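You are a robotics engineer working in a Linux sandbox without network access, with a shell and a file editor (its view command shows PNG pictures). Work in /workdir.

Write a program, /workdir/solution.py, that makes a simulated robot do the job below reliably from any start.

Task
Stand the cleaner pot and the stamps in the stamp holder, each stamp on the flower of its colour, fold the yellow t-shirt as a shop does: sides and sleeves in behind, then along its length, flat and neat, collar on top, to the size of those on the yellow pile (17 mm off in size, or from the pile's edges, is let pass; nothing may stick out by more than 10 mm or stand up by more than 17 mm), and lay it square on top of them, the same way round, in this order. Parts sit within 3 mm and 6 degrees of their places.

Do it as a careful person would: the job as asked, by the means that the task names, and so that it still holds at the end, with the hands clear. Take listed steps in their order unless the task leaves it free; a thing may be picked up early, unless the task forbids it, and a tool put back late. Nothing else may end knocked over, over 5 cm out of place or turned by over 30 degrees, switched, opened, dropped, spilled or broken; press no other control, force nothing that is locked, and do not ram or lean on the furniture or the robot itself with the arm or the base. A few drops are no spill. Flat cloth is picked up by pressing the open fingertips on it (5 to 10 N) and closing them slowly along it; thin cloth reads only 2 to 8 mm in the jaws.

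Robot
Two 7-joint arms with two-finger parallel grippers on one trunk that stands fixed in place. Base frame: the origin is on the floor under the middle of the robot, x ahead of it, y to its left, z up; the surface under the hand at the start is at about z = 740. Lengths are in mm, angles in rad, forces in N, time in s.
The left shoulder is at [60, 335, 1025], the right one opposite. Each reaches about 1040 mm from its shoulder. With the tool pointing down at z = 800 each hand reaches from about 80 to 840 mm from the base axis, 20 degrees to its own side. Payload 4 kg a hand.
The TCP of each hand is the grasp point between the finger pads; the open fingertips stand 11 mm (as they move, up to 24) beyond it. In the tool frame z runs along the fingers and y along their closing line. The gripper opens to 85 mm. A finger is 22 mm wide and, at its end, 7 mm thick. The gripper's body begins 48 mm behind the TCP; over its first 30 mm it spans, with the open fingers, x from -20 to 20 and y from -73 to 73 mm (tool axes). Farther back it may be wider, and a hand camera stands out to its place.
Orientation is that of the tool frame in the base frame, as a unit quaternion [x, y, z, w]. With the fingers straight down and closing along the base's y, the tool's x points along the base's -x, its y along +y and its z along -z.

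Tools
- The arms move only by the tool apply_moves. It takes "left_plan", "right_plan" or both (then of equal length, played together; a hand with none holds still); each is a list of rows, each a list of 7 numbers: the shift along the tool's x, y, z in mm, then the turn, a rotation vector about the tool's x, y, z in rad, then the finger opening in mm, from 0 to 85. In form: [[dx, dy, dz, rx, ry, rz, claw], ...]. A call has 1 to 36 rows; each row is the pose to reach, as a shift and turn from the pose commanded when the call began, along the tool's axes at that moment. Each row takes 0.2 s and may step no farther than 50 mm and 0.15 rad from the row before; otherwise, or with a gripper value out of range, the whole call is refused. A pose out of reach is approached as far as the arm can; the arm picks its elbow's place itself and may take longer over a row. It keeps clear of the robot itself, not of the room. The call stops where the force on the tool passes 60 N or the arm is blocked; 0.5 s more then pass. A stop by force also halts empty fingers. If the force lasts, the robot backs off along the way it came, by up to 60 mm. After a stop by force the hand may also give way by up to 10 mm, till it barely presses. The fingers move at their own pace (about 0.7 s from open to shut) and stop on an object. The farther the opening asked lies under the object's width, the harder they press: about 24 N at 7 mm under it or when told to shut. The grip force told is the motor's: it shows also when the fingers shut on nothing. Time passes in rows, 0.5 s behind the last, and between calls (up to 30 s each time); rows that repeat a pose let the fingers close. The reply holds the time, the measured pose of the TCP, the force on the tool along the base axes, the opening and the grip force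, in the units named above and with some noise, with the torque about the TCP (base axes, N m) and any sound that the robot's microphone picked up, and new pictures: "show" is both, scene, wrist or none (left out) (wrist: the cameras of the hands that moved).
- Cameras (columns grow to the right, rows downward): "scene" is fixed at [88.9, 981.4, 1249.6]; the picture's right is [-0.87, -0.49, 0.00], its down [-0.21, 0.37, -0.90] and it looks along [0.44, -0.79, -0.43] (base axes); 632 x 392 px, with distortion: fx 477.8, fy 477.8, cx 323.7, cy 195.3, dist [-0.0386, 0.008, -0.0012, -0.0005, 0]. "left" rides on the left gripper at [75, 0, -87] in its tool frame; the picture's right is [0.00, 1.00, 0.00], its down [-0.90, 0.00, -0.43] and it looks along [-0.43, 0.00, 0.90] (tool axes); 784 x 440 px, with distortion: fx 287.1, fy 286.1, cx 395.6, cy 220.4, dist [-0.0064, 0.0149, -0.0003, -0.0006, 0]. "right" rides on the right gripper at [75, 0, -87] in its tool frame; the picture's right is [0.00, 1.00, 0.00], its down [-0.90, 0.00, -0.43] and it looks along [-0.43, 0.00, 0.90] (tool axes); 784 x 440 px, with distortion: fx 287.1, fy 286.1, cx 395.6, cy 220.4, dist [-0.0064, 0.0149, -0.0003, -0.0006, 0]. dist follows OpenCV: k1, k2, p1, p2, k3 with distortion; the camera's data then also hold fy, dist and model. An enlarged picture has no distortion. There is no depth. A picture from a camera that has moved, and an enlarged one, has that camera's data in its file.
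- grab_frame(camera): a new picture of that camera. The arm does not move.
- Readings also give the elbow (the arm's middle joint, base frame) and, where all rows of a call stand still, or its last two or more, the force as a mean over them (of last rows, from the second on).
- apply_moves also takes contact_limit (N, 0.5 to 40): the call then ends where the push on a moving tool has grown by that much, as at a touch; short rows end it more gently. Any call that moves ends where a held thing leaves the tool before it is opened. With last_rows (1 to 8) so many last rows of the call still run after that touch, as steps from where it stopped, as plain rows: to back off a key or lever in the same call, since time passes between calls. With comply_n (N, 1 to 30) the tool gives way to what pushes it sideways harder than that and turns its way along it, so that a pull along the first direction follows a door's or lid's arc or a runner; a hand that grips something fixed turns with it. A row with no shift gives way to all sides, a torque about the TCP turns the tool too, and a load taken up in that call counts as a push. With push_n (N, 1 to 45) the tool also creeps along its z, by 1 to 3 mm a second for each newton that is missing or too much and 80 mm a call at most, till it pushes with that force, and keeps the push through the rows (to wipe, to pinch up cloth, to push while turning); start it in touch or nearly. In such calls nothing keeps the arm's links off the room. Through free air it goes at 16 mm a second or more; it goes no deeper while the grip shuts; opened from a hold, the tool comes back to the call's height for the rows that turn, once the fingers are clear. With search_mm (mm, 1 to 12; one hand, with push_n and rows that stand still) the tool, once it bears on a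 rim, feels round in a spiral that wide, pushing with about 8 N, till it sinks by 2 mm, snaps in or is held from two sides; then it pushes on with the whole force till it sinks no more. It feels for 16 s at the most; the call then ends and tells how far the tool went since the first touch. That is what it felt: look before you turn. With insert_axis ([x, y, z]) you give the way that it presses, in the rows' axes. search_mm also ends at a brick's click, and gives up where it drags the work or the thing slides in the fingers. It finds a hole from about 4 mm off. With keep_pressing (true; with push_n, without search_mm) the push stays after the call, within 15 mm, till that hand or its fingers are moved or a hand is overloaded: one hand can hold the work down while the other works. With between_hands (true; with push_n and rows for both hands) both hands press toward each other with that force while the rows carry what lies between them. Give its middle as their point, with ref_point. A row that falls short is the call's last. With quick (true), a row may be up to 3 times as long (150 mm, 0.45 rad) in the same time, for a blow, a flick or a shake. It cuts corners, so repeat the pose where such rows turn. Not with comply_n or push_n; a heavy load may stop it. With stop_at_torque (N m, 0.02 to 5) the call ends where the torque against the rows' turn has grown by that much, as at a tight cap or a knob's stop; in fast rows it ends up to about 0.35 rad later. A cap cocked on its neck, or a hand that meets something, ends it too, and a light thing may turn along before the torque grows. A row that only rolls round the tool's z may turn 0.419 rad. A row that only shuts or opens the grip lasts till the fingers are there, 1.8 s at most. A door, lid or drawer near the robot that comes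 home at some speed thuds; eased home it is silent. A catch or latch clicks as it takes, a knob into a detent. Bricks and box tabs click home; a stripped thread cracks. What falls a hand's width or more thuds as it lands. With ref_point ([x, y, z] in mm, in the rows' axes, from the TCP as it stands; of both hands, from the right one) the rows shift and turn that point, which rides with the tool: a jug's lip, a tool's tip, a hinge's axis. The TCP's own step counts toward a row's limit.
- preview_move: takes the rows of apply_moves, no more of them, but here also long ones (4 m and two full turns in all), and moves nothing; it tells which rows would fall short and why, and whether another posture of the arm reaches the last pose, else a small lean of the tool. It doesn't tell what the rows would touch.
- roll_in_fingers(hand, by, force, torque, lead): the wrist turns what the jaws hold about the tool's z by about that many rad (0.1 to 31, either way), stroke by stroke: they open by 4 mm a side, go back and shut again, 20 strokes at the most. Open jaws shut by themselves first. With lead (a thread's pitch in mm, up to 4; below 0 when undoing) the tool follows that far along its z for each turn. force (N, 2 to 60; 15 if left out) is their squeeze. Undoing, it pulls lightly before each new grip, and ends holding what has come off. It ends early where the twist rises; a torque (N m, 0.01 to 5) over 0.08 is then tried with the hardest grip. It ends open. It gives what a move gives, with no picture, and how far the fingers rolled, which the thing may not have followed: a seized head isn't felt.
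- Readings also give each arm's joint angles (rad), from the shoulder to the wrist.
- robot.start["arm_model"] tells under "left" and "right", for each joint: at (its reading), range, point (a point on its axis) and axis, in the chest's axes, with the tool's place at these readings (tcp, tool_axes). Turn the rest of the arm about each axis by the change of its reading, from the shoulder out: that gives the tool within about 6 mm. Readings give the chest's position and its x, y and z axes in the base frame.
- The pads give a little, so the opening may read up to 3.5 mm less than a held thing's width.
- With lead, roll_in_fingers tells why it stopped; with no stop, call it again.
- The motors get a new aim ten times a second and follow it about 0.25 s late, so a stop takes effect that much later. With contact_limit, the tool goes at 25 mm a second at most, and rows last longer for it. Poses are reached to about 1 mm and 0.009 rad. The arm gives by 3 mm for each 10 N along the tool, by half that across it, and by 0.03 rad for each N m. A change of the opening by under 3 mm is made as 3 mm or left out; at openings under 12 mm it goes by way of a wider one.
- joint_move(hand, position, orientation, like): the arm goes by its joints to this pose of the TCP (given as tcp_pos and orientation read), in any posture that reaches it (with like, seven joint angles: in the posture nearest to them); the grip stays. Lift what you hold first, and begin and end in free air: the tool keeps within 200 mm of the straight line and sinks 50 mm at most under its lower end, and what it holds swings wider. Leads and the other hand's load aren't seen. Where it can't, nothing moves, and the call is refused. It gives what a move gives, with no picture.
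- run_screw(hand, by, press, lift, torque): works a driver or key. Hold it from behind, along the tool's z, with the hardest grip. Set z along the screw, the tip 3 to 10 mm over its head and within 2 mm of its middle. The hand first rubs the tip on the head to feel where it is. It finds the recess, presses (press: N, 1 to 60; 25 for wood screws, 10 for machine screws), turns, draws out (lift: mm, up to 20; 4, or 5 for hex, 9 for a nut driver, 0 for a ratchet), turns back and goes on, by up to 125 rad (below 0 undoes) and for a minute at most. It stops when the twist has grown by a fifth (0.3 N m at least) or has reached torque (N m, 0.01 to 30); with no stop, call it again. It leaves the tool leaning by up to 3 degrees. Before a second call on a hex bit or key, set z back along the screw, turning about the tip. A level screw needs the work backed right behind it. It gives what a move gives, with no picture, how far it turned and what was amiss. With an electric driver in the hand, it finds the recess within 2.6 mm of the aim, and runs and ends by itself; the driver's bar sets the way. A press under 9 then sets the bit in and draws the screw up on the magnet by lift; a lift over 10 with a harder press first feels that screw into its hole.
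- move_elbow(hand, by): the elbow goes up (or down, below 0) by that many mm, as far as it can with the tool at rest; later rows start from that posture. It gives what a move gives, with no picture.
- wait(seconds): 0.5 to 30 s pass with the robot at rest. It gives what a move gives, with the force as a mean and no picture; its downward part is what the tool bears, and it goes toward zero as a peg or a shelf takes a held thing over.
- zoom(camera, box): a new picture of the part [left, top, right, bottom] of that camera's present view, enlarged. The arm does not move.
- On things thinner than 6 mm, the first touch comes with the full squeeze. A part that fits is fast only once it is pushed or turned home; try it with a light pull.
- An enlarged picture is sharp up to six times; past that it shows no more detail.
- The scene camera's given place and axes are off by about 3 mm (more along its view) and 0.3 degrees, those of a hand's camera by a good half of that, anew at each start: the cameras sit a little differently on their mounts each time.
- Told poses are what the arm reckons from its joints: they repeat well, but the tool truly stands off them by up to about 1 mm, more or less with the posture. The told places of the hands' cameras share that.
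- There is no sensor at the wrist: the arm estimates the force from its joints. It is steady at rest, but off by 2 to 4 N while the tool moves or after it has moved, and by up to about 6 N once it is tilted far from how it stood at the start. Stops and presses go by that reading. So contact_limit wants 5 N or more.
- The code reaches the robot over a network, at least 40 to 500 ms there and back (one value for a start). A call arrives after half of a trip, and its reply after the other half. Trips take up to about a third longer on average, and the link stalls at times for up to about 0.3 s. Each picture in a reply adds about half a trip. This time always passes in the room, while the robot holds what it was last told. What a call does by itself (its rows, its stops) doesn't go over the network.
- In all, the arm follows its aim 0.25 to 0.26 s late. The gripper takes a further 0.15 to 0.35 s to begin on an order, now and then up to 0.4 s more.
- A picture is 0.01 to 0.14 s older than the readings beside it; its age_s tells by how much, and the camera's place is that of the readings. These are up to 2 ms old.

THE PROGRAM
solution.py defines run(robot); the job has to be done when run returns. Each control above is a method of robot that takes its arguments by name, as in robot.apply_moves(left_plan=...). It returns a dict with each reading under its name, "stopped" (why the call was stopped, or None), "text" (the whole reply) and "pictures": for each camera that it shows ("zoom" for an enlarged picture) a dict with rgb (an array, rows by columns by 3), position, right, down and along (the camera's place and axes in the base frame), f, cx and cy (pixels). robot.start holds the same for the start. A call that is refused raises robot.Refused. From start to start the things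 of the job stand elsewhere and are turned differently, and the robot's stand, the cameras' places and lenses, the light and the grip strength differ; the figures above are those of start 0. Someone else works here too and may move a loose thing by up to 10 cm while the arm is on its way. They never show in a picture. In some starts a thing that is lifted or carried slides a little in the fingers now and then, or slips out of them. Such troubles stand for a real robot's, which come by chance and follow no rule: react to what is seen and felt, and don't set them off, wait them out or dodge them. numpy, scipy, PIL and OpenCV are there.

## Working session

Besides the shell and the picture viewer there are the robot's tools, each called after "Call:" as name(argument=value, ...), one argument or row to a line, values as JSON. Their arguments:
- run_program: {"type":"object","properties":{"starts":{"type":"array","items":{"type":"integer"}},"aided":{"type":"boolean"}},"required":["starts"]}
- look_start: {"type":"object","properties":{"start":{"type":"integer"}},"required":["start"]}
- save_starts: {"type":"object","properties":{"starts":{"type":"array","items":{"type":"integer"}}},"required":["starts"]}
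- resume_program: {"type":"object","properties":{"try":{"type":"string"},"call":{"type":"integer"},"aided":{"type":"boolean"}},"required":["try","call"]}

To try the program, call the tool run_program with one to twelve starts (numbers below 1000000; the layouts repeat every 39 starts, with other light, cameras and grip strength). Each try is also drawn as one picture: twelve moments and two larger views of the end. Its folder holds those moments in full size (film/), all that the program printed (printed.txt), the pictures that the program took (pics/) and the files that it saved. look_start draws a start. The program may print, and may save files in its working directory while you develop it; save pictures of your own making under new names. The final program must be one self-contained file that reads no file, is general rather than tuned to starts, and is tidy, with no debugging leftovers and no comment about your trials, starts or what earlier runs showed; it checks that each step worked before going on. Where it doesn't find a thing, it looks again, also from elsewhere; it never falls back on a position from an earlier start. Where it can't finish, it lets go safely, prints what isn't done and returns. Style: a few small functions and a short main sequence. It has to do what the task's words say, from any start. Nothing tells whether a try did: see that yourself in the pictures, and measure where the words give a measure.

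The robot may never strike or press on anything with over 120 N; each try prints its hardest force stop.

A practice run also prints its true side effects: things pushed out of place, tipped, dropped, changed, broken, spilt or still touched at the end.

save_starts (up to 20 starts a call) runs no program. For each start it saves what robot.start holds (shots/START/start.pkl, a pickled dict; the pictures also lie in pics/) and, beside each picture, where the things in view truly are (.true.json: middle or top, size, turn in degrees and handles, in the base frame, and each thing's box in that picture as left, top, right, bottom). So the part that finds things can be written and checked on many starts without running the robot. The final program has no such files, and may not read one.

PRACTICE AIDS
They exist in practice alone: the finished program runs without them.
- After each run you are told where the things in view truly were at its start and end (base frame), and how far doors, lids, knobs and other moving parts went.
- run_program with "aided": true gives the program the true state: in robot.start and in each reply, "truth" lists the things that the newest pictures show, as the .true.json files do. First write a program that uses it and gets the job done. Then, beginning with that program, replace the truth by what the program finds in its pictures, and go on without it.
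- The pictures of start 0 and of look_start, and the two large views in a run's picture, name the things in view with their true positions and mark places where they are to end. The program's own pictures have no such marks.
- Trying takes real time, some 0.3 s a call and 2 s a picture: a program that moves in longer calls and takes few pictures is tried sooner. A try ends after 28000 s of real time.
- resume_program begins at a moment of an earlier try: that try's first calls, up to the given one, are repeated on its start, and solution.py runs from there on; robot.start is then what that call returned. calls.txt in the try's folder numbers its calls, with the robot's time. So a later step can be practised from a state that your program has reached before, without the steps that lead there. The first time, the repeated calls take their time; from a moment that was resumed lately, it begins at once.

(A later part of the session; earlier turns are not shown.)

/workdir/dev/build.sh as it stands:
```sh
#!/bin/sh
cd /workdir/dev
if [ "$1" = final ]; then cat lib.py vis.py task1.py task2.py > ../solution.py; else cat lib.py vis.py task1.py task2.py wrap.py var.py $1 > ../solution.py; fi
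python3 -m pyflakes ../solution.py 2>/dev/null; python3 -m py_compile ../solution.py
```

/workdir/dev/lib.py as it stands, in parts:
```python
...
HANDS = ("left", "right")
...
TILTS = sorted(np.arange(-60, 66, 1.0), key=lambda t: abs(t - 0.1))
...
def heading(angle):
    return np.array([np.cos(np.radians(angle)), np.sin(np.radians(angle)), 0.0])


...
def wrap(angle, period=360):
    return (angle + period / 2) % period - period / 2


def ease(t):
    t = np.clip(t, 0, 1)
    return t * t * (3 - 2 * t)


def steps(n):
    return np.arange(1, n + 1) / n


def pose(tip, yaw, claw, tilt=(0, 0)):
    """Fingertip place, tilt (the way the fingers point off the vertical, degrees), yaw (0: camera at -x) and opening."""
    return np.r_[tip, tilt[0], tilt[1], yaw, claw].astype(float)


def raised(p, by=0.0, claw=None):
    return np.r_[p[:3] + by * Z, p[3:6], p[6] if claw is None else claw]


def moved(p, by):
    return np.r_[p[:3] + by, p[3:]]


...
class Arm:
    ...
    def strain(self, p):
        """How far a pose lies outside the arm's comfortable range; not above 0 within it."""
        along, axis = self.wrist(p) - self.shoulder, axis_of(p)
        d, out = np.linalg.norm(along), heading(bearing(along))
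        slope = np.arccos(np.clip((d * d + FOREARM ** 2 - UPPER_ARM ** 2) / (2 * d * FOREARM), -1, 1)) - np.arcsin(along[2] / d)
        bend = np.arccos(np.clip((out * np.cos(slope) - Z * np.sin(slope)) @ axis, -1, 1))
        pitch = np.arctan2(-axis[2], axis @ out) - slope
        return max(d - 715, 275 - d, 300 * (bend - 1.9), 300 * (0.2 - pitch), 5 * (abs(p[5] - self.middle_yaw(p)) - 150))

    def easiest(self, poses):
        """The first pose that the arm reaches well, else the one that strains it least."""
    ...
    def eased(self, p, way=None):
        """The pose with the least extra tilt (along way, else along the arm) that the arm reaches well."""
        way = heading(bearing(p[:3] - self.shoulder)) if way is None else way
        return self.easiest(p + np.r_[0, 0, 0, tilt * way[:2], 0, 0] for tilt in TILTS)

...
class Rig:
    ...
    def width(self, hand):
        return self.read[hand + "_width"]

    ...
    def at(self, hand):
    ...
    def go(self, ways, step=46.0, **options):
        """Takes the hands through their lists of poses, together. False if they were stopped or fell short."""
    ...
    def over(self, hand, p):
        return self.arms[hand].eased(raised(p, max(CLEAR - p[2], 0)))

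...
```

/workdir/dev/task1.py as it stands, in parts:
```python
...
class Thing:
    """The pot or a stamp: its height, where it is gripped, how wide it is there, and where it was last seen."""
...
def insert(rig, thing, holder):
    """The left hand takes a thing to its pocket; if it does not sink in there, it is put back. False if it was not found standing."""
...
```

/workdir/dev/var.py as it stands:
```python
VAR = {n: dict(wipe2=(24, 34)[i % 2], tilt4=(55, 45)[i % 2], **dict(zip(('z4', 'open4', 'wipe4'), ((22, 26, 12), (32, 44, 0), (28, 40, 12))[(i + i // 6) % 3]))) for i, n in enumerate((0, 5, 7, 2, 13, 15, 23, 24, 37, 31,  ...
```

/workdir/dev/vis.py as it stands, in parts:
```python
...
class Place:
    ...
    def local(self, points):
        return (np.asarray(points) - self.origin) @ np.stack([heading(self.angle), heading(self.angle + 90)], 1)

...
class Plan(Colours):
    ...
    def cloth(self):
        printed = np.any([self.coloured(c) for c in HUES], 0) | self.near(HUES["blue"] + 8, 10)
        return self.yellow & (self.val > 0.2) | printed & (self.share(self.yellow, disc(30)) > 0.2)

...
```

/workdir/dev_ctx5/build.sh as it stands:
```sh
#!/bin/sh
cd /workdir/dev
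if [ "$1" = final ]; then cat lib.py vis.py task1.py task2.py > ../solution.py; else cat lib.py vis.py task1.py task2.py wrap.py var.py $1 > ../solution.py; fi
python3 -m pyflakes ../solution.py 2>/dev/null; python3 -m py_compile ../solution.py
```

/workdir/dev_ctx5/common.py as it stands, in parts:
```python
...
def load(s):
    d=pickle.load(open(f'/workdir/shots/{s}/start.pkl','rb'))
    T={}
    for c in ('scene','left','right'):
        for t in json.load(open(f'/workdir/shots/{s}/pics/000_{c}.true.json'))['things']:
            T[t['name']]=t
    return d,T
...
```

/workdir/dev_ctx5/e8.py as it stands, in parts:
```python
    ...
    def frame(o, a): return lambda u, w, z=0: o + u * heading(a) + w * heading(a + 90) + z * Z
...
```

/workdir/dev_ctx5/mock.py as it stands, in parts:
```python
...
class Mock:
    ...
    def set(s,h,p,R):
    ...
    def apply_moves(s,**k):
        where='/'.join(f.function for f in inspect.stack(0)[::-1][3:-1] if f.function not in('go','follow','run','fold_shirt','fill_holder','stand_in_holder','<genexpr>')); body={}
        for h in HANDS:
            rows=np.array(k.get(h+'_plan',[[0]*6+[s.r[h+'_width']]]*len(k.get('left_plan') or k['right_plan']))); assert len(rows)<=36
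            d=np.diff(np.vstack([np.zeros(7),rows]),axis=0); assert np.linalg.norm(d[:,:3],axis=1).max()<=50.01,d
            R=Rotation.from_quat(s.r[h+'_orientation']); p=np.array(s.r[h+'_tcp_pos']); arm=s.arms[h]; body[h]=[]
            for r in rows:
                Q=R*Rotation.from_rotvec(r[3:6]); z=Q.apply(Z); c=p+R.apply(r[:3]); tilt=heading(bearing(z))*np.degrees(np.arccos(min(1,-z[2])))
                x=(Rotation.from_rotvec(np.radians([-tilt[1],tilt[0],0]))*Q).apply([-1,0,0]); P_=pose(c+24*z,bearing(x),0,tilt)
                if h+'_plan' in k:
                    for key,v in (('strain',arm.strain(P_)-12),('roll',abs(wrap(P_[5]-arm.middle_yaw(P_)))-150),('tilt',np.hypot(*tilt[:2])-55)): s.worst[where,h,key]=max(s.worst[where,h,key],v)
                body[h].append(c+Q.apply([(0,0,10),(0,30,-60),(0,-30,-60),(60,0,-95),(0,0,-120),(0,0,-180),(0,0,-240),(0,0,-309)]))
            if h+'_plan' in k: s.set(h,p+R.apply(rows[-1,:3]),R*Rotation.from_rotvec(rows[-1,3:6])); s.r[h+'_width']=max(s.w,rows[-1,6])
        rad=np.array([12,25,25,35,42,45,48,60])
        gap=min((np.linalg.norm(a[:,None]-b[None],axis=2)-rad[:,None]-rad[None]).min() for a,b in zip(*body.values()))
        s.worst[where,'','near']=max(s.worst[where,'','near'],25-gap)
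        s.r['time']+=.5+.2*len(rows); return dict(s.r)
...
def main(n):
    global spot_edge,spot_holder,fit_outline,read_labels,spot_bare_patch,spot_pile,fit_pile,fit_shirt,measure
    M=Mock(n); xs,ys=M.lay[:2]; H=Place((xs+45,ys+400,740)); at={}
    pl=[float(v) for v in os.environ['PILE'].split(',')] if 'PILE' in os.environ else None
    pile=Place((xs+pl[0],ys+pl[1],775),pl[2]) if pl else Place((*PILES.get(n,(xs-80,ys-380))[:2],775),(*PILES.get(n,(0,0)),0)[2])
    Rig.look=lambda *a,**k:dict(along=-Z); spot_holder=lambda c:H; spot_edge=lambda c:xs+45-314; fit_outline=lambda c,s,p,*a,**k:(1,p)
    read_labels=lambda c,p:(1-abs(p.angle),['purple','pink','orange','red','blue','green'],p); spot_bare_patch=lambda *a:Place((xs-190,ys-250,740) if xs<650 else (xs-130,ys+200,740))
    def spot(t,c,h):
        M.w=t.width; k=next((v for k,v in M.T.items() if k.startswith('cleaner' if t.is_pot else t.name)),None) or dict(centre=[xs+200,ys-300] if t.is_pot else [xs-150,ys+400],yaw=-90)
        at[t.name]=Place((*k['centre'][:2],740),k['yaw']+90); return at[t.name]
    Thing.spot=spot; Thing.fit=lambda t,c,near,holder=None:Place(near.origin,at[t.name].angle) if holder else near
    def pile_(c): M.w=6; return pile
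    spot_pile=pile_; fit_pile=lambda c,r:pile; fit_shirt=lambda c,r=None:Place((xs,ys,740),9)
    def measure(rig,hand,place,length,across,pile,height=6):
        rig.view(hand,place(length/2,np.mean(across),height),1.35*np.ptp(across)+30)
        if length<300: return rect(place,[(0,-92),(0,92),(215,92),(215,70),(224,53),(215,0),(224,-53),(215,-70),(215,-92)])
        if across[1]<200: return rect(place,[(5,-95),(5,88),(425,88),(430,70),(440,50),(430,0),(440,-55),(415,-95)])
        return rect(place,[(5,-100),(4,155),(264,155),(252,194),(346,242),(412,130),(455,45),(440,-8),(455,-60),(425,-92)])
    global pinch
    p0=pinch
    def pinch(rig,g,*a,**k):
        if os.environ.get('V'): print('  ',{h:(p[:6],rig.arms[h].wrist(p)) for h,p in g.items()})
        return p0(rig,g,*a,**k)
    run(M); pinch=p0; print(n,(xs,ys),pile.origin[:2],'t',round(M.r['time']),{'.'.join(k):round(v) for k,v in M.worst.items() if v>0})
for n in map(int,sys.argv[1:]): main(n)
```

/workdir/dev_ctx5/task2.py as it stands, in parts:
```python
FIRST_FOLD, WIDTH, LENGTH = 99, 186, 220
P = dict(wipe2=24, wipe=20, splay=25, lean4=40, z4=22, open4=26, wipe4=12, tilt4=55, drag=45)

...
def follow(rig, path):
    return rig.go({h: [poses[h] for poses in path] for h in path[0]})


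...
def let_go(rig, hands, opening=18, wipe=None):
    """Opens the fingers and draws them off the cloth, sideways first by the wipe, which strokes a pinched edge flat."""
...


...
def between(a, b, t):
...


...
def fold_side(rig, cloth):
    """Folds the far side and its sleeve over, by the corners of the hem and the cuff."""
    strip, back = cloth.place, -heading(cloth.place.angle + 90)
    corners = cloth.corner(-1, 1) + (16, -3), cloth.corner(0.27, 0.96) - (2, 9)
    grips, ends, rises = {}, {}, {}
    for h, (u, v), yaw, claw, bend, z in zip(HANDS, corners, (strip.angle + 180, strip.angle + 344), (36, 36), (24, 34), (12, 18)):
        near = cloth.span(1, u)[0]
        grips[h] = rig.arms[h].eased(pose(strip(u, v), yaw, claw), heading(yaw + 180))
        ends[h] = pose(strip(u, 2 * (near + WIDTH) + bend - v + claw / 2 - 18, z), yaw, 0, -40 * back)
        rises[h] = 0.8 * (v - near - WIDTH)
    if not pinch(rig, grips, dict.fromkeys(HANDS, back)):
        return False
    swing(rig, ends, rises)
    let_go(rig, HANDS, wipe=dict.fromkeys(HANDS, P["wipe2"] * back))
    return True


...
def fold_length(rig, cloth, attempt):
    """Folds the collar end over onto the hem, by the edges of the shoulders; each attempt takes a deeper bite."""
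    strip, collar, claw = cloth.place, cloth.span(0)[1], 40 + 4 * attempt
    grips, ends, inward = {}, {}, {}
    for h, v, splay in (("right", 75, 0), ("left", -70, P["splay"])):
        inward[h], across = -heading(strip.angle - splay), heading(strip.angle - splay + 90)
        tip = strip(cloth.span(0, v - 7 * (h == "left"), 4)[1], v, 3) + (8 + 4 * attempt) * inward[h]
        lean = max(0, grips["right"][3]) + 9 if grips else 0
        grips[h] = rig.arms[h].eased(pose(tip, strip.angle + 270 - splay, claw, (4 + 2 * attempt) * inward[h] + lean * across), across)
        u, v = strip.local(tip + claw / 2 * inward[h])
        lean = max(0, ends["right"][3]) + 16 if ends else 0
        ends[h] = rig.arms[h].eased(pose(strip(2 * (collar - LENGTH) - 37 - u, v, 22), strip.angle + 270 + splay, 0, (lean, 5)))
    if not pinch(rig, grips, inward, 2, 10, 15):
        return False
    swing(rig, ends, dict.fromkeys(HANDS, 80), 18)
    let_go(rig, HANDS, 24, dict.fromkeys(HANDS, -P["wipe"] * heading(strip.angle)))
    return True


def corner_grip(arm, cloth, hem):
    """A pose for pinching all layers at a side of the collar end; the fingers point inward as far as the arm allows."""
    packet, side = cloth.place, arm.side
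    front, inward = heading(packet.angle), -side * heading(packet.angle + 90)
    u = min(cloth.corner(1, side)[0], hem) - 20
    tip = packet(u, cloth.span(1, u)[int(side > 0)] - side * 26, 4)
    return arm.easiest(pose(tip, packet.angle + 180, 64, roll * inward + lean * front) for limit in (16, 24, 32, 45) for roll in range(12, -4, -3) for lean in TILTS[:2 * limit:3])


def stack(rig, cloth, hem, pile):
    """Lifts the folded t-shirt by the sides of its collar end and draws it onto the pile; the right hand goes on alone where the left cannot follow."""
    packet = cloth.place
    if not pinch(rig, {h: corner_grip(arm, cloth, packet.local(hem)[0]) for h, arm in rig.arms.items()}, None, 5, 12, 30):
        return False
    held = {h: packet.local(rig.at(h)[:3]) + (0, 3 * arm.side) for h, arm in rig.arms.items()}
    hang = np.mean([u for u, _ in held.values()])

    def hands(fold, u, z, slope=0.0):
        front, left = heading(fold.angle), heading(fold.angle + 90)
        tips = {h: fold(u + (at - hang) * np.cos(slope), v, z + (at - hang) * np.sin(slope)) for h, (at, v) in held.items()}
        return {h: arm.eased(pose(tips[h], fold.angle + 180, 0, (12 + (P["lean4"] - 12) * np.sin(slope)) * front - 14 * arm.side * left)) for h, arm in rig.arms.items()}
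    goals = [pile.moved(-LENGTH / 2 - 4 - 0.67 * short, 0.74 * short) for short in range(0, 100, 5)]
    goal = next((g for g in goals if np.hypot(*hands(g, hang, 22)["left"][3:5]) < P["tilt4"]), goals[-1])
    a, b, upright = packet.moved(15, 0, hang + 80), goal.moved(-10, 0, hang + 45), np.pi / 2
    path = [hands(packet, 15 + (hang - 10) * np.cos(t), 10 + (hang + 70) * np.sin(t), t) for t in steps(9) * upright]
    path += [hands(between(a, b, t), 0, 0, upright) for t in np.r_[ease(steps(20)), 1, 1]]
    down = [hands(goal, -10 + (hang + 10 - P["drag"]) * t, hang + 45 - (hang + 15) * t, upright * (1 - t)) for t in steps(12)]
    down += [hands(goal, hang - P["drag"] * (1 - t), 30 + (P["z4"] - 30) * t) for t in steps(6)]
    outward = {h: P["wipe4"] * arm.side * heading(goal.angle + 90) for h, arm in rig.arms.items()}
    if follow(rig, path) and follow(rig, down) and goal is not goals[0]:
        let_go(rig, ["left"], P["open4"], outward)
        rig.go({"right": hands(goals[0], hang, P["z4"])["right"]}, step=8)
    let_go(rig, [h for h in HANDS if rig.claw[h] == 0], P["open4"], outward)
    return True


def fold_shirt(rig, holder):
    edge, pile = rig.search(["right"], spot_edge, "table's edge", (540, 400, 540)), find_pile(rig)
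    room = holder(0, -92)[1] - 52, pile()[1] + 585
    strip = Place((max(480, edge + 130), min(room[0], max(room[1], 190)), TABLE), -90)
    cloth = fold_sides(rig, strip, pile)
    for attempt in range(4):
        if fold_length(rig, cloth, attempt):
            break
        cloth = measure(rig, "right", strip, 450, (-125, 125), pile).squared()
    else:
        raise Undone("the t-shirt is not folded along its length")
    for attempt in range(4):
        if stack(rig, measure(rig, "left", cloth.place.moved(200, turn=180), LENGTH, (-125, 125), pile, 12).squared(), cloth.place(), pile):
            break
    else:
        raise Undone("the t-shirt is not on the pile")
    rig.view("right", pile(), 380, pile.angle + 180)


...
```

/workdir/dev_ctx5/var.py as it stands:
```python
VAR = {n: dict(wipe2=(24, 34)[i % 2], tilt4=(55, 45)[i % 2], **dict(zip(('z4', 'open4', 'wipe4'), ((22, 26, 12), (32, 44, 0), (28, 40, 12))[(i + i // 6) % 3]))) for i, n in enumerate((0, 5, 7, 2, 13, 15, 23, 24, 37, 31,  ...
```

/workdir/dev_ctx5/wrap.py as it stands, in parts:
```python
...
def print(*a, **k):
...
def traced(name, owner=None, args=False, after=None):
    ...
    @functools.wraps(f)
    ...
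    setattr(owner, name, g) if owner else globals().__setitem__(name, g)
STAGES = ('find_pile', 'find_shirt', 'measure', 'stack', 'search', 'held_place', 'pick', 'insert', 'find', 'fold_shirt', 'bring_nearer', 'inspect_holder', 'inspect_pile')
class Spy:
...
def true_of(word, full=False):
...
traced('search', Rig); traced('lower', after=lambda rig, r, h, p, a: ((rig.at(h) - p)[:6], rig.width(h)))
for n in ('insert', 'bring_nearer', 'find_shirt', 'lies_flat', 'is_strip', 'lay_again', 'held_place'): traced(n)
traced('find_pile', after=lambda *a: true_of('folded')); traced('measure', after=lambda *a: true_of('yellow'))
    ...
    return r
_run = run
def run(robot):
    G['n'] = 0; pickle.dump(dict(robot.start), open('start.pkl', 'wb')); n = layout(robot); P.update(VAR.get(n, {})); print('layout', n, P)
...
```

```bash
cd /workdir && python3 - <<'E'
p='dev/task2.py'; s=open(p).read()
a=s.index('def stack('); b=s.index('def fold_shirt(')
s=s[:a]+'''def stack(rig, cloth, hem, pile):
    """Lifts the folded t-shirt by the sides of its collar end and draws it onto the pile; the right hand goes on alone where the left cannot follow."""
    packet = cloth.place
    if not pinch(rig, {h: corner_grip(arm, cloth, packet.local(hem)[0]) for h, arm in rig.arms.items()}, None, 5, 12, 30):
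        return False
    held = {h: packet.local(rig.at(h)[:3]) + (0, 3 * arm.side) for h, arm in rig.arms.items()}
    hang, upright = np.mean([u for u, _ in held.values()]), np.pi / 2

    def hands(fold, u, z, slope=0.0):
        front, left = heading(fold.angle), heading(fold.angle + 90)
        lean = 12 + np.sin(slope) * np.clip((fold(u)[0] - 240) / 5.7, 0, 28)
        tips = {h: fold(u + (at - hang) * np.cos(slope), v, z + (at - hang) * np.sin(slope)) for h, (at, v) in held.items()}
        return {h: arm.eased(pose(tips[h], fold.angle + 180, 0, lean * front - 14 * arm.side * left)) for h, arm in rig.arms.items()}

    def lay(fold):
        descent = [hands(fold, (hang - 35) * t - 10, hang + 45 - (hang + 15) * t, upright * (1 - t)) for t in np.r_[0, 0, steps(12)]]
        return follow(rig, descent + [hands(fold, hang - 45 * (1 - t), 30 - 8 * t) for t in steps(6)])
    goals = [pile.moved(-LENGTH / 2 - 0.67 * short, 7 + 0.74 * short) for short in range(0, 100, 5)]
    goal = next((g for g in goals if np.hypot(*hands(g, hang, 22)["left"][3:5]) < 55), goals[-1])
    a, b = packet.moved(15, 0, hang + 80), goal.moved(-10, 0, hang + 45)
    rise = [hands(packet, 15 + (hang - 10) * np.cos(t), 10 + (hang + 70) * np.sin(t), t) for t in steps(9) * upright]
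    arrived = follow(rig, rise + [hands(between(a, b, t), 0, 0, upright) for t in ease(steps(20))])
    outward = {h: 12 * arm.side * heading((goal if arrived else packet).angle + 90) for h, arm in rig.arms.items()}
    if lay(goal if arrived else packet) and arrived and goal is not goals[0]:
        let_go(rig, ["left"], 26, outward)
        rig.go({"right": hands(goals[0], hang, 22)["right"]}, step=8)
    let_go(rig, [h for h in HANDS if rig.claw[h] == 0], 26, outward)
    return arrived


'''+s[b:]
s=s.replace('''    return arm.easiest(pose(tip, packet.angle + 180, 64, roll * inward + lean * front) for limit in (16, 24, 32, 45) for roll in range(12, -4, -3) for lean in TILTS[:2 * limit:3])''',
'''    return arm.easiest(pose(tip, packet.angle + 180, 64, roll * inward + lean * front) for limit, roll in ((24, 12), (45, 9), (55, 6)) for lean in TILTS[:2 * limit])''')
s=s.replace('''let_go(rig, HANDS, wipe=dict.fromkeys(HANDS, P["wipe2"] * back))''','''let_go(rig, HANDS, wipe=dict(left=12 * back, right=P["wipe2"] * back))''')
s=s.replace('-P["wipe"] *','-20 *').replace('P["splay"]','25').replace('edge + 130','edge + 122')
s=s.replace('P = dict(wipe2=24, wipe=20, splay=25, lean4=40, z4=22, open4=26, wipe4=12, tilt4=55, drag=45)','P = dict(wipe2=24)')
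open(p,'w').write(s)

p='dev/wrap.py'; s=open(p).read()
s=s.replace("'bring_nearer', 'inspect_holder', 'inspect_pile')","'bring_nearer', 'lacks', 'rescue', 'advance', 'set_down', 'transfer')")
s=s.replace("for n in ('insert', 'bring_nearer',","traced('lacks', Holder); traced('spot_fallen', Thing, after=lambda rig, t, *a: (t.name, true_of('cleaner' if t.is_pot else t.name)))\ntraced('transfer', after=lambda rig, h, t, a, b: (h, a, b))\nfor n in ('insert', 'rescue', 'bring_nearer',")
s=s.replace("_run = run\n","""_travel = Rig.travel; RNG = np.random.default_rng(int(time.time() * 1e3) % 2**31); DROPPED = set()
def travel(rig, **goals):
    f = next((f for f in inspect.stack(0) if f.function in ('insert', 'bring_nearer')), None)
    for h, p in goals.items():
        if f and P.get('drops') and rig.claw[h] == 0 and rig.width(h) > 15 and (name := f.frame.f_locals['thing'].name) not in DROPPED:
            DROPPED.add(name)
            if RNG.random() < P['drops'] or name == 'pot':
                a = rig.over(h, rig.at(h)); m = a + (rig.over(h, p) - a) * RNG.uniform(0.3, 1); m[3:5] += RNG.uniform(10, 45) * heading(RNG.uniform(0, 360))[:2]; m = rig.arms[h].eased(m)
                rig.go({h: [a, m]}); rig.go({h: [raised(m, claw=70)] * 3}); print('DROP', name, m)
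    _travel(rig, **goals)
Rig.travel = travel
_fold_shirt = fold_shirt
def fold_shirt(rig, holder):
    if not P.get('drops'): _fold_shirt(rig, holder)
_run = run
""")
open(p,'w').write(s)
p='dev/mock.py'; s=open(p).read()
s=s.replace("    Thing.spot=spot;","    done=set(); global insert; i0=insert\n    def insert(rig,t,h): r=i0(rig,t,h); done.add(t.name); return r\n    Thing.stands_at=lambda t,c,p:t.name in done\n    Thing.spot=spot;").replace("pinch=p0;","pinch=p0; insert=i0;")
open(p,'w').write(s)
E
echo "VAR = {n: dict(drops=0.45) for n in range(39)}" > dev/var.py; sh dev/build.sh; V=1 python3 dev/mock.py 5 37 1 9 38 2>&1 | cut -c1-330 | awk 'NR%5==4||NR%5==0'; python3 dev/mock.py 12 23 24 27 8 20 | cut -c1-400
```

```text
   {'left': (array([410., 281., 744.,  12.,  19., 270.]), array([ 342.,  173., 1052.])), 'right': (array([542., 281., 744.,  -9.,  24., 270.]), array([ 593.,  146., 1044.]))}
5 (526, 51) [ 414. -280.] t 258 {'advance/insert/insert/pick/play.left.strain': 1222, 'advance/insert/insert/pick/lift/play.left.strain': 1222, 'advance/insert/insert/travel/play.left.strain': 1222, 'fold_sides/turn_over/pinch/pinch/travel/play.left.strain': 1174, 'fold_sides/turn_over/pinch/pinch/travel/play.right.strain': 1277
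   {'left': (array([459., 251., 744.,  12.,  10., 270.]), array([ 390.,  194., 1065.])), 'right': (array([592., 251., 744.,  -9.,  30., 270.]), array([ 641.,   85., 1028.]))}
37 (676, 51) [ 564. -310.] t 284 {'advance/bring_nearer/pick/travel/play.right.strain': 1206, 'advance/bring_nearer/pick/play.right.strain': 1038, 'advance/bring_nearer/pick/lift/play.right.strain': 1038, 'advance/bring_nearer/set_down/travel/play.right.strain': 1039, 'advance/bring_nearer/set_down/lower/play.right.strain': 1038
   {'left': (array([410., 232., 744.,  12.,  13., 270.]), array([ 341.,  158., 1061.])), 'right': (array([542., 232., 744., -12.,  19., 270.]), array([ 610.,  124., 1052.]))}
1 (626, 51) [ 546. -329.] t 282 {'advance/bring_nearer/pick/travel/play.right.strain': 1224, 'advance/bring_nearer/pick/play.right.strain': 1038, 'advance/bring_nearer/pick/lift/play.right.strain': 1038, 'advance/bring_nearer/set_down/travel/play.right.strain': 1038, 'advance/bring_nearer/set_down/lower/play.right.strain': 1038,
   {'left': (array([410., 261., 744.,  12.,  17., 270.]), array([ 342.,  164., 1055.])), 'right': (array([542., 261., 744., -12.,  24., 270.]), array([ 610.,  127., 1041.]))}
9 (569, 41) [ 455. -300.] t 263 {'advance/insert/insert/pick/play.left.strain': 1109, 'advance/insert/insert/pick/lift/play.left.strain': 816, 'advance/insert/insert/travel/play.left.strain': 1066, 'advance/insert/insert/seat/lower/play.left.strain': 1066, 'fold_sides/turn_over/pinch/pinch/travel/play.left.strain': 1173, 'fold_s
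   {'left': (array([410., 193., 744.,  12.,   8., 270.]), array([ 341.,  147., 1067.])), 'right': (array([542., 193., 744., -12.,  12., 270.]), array([ 611.,  124., 1062.]))}
38 (576, 51) [ 479. -368.] t 261 {'advance/insert/insert/pick/play.left.strain': 1192, 'advance/insert/insert/pick/lift/play.left.strain': 1172, 'advance/insert/insert/travel/play.left.strain': 1172, 'advance/insert/insert/seat/lower/play.left.strain': 4, 'advance/insert/insert/release/play.left.strain': 4, 'fold_sides/turn_over
12 (676, -149) [ 612. -565.] t 289 {'advance/bring_nearer/set_down/travel/play.right.strain': 987, 'advance/bring_nearer/set_down/lower/play.right.strain': 661, 'advance/bring_nearer/set_down/release/play.right.strain': 661, 'lacks/look/travel/play.right.strain': 865, 'advance/insert/insert/pick/play.left.strain': 1033, 'advance/insert/insert/pick/lift/play.left.strain': 943, 'advance/insert/inser
23 (726, -149) [ 656. -569.] t 286 {'advance/bring_nearer/set_down/travel/play.right.strain': 1038, 'advance/bring_nearer/set_down/lower/play.right.strain': 1038, 'advance/bring_nearer/set_down/release/play.right.strain': 1038, 'lacks/look/travel/play.right.strain': 1038, 'advance/insert/insert/pick/play.left.strain': 1021, 'advance/insert/insert/pick/lift/play.left.strain': 1021, 'advance/insert/
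24 (676, -99) [ 636. -485.] t 289 {'advance/bring_nearer/pick/travel/play.right.strain': 1208, 'advance/bring_nearer/pick/play.right.strain': 1038, 'advance/bring_nearer/pick/lift/play.right.strain': 1038, 'advance/bring_nearer/set_down/travel/play.right.strain': 1038, 'advance/bring_nearer/set_down/lower/play.right.strain': 840, 'advance/bring_nearer/set_down/release/play.right.strain': 840, 'lac
27 (626, -149) [ 571. -552.] t 293 {'advance/bring_nearer/set_down/travel/play.right.strain': 968, 'advance/bring_nearer/set_down/lower/play.right.strain': 644, 'advance/bring_nearer/set_down/release/play.right.strain': 644, 'lacks/look/travel/play.right.strain': 848, 'advance/insert/insert/pick/play.left.strain': 1047, 'advance/insert/insert/pick/lift/play.left.strain': 1047, 'advance/insert/inse
8 (526, 1) [ 415. -313.] t 281 {'lacks/look/travel/play.left.strain': 1080, 'advance/bring_nearer/pick/travel/play.right.strain': 1269, 'advance/bring_nearer/pick/play.right.strain': 1038, 'advance/bring_nearer/pick/lift/play.right.strain': 1038, 'advance/bring_nearer/set_down/travel/play.right.strain': 1038, 'advance/bring_nearer/set_down/lower/play.right.strain': 696, 'advance/bring_nearer/set_d
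20 (676, 1) [ 596. -379.] t 282 {'advance/bring_nearer/set_down/travel/play.right.strain': 1041, 'advance/bring_nearer/set_down/lower/play.right.strain': 1038, 'advance/bring_nearer/set_down/release/play.right.strain': 1038, 'lacks/look/travel/play.right.strain': 1044, 'advance/insert/insert/pick/play.left.strain': 1053, 'advance/insert/insert/pick/lift/play.left.strain': 952, 'advance/insert/inse
```

```bash
cd /workdir && sed -i 's/P_=pose(c+24\*z,bearing(x),0,tilt)/P_=pose(c+24*z,bearing(x),0,tilt); P_[5]=arm.middle_yaw(P_)+wrap(P_[5]-arm.middle_yaw(P_))/' dev/mock.py; python3 dev/mock.py 5 37 1 9 38 12 23 24 27 8 20 | cut -c1-300 | sed 's/advance.//g; s/insert.insert/ins/g'
```

```text
5 (526, 51) [ 414. -280.] t 258 {'fold_length/swing/play..near': 15, 'fold_length/let_go/play..near': 11, 'measure/view/travel/play..near': 9}
37 (676, 51) [ 564. -310.] t 284 {'fold_sides/turn_over/pinch/pinch/travel/play..near': 6, 'fold_length/swing/play..near': 13, 'fold_length/let_go/play..near': 10, 'measure/view/travel/play..near': 8}
1 (626, 51) [ 546. -329.] t 282 {'fold_length/swing/play..near': 10, 'fold_length/let_go/play..near': 7, 'measure/view/travel/play..near': 6}
9 (569, 41) [ 455. -300.] t 263 {'fold_length/swing/play..near': 13, 'fold_length/let_go/play..near': 11, 'measure/view/travel/play..near': 10}
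38 (576, 51) [ 479. -368.] t 261 {'ins/seat/lower/play.left.strain': 4, 'ins/release/play.left.strain': 4, 'fold_length/swing/play..near': 4, 'fold_length/let_go/play..near': 1, 'measure/view/travel/play..near': 0, 'stack/play.left.roll': 2}
12 (676, -149) [ 612. -565.] t 289 {'stack/play.left.strain': 11, 'stack/play.left.roll': 5, 'stack/play.left.tilt': 16, 'stack/lay/play.left.tilt': 16, 'stack/let_go/play.left.strain': 1, 'view/travel/play.left.strain': 6}
23 (726, -149) [ 656. -569.] t 286 {'stack/play.left.roll': 1, 'stack/play.left.tilt': 8, 'stack/lay/play.left.tilt': 8, 'view/travel/play.left.strain': 2}
24 (676, -99) [ 636. -485.] t 289 {'stack/play.left.roll': 2}
27 (626, -149) [ 571. -552.] t 293 {'stack/play.left.strain': 25, 'stack/play.left.roll': 7}
8 (526, 1) [ 415. -313.] t 281 {'fold_length/swing/play..near': 10, 'fold_length/let_go/play..near': 9, 'measure/view/travel/play..near': 9}
20 (676, 1) [ 596. -379.] t 282 {'fold_length/swing/play..near': 4}
```

```bash
cd /workdir && python3 -c "
import pickle,numpy as np
print(np.degrees(pickle.load(open('shots/0/start.pkl','rb'))['arm_model']['left']['range']).round())"; sed -i 's/5 \* (abs(p\[5\] - self.middle_yaw(p)) - 150))/2 * (abs(p[5] - self.middle_yaw(p)) - 160))/' dev/lib.py; python3 dev/mock.py 38 12 27 | cut -c1-300; sh dev/build.sh
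```

```text
[[-175.  175.]
 [-126.  126.]
 [-175.  175.]
 [   2.  145.]
 [-175.  175.]
 [-117.  117.]
 [-175.  175.]]
38 (576, 51) [ 479. -368.] t 260 {'advance/insert/insert/seat/lower/play.left.strain': 4, 'advance/insert/insert/release/play.left.strain': 4, 'fold_length/swing/play..near': 4, 'fold_length/let_go/play..near': 1, 'measure/view/travel/play..near': 0, 'stack/play.left.roll': 3}
12 (676, -149) [ 612. -565.] t 289 {'stack/play.left.roll': 5, 'stack/play.left.tilt': 16, 'stack/lay/play.left.tilt': 16, 'stack/let_go/play.left.strain': 1, 'view/travel/play.left.strain': 6}
27 (626, -149) [ 571. -552.] t 293 {'stack/play.left.roll': 8}
```

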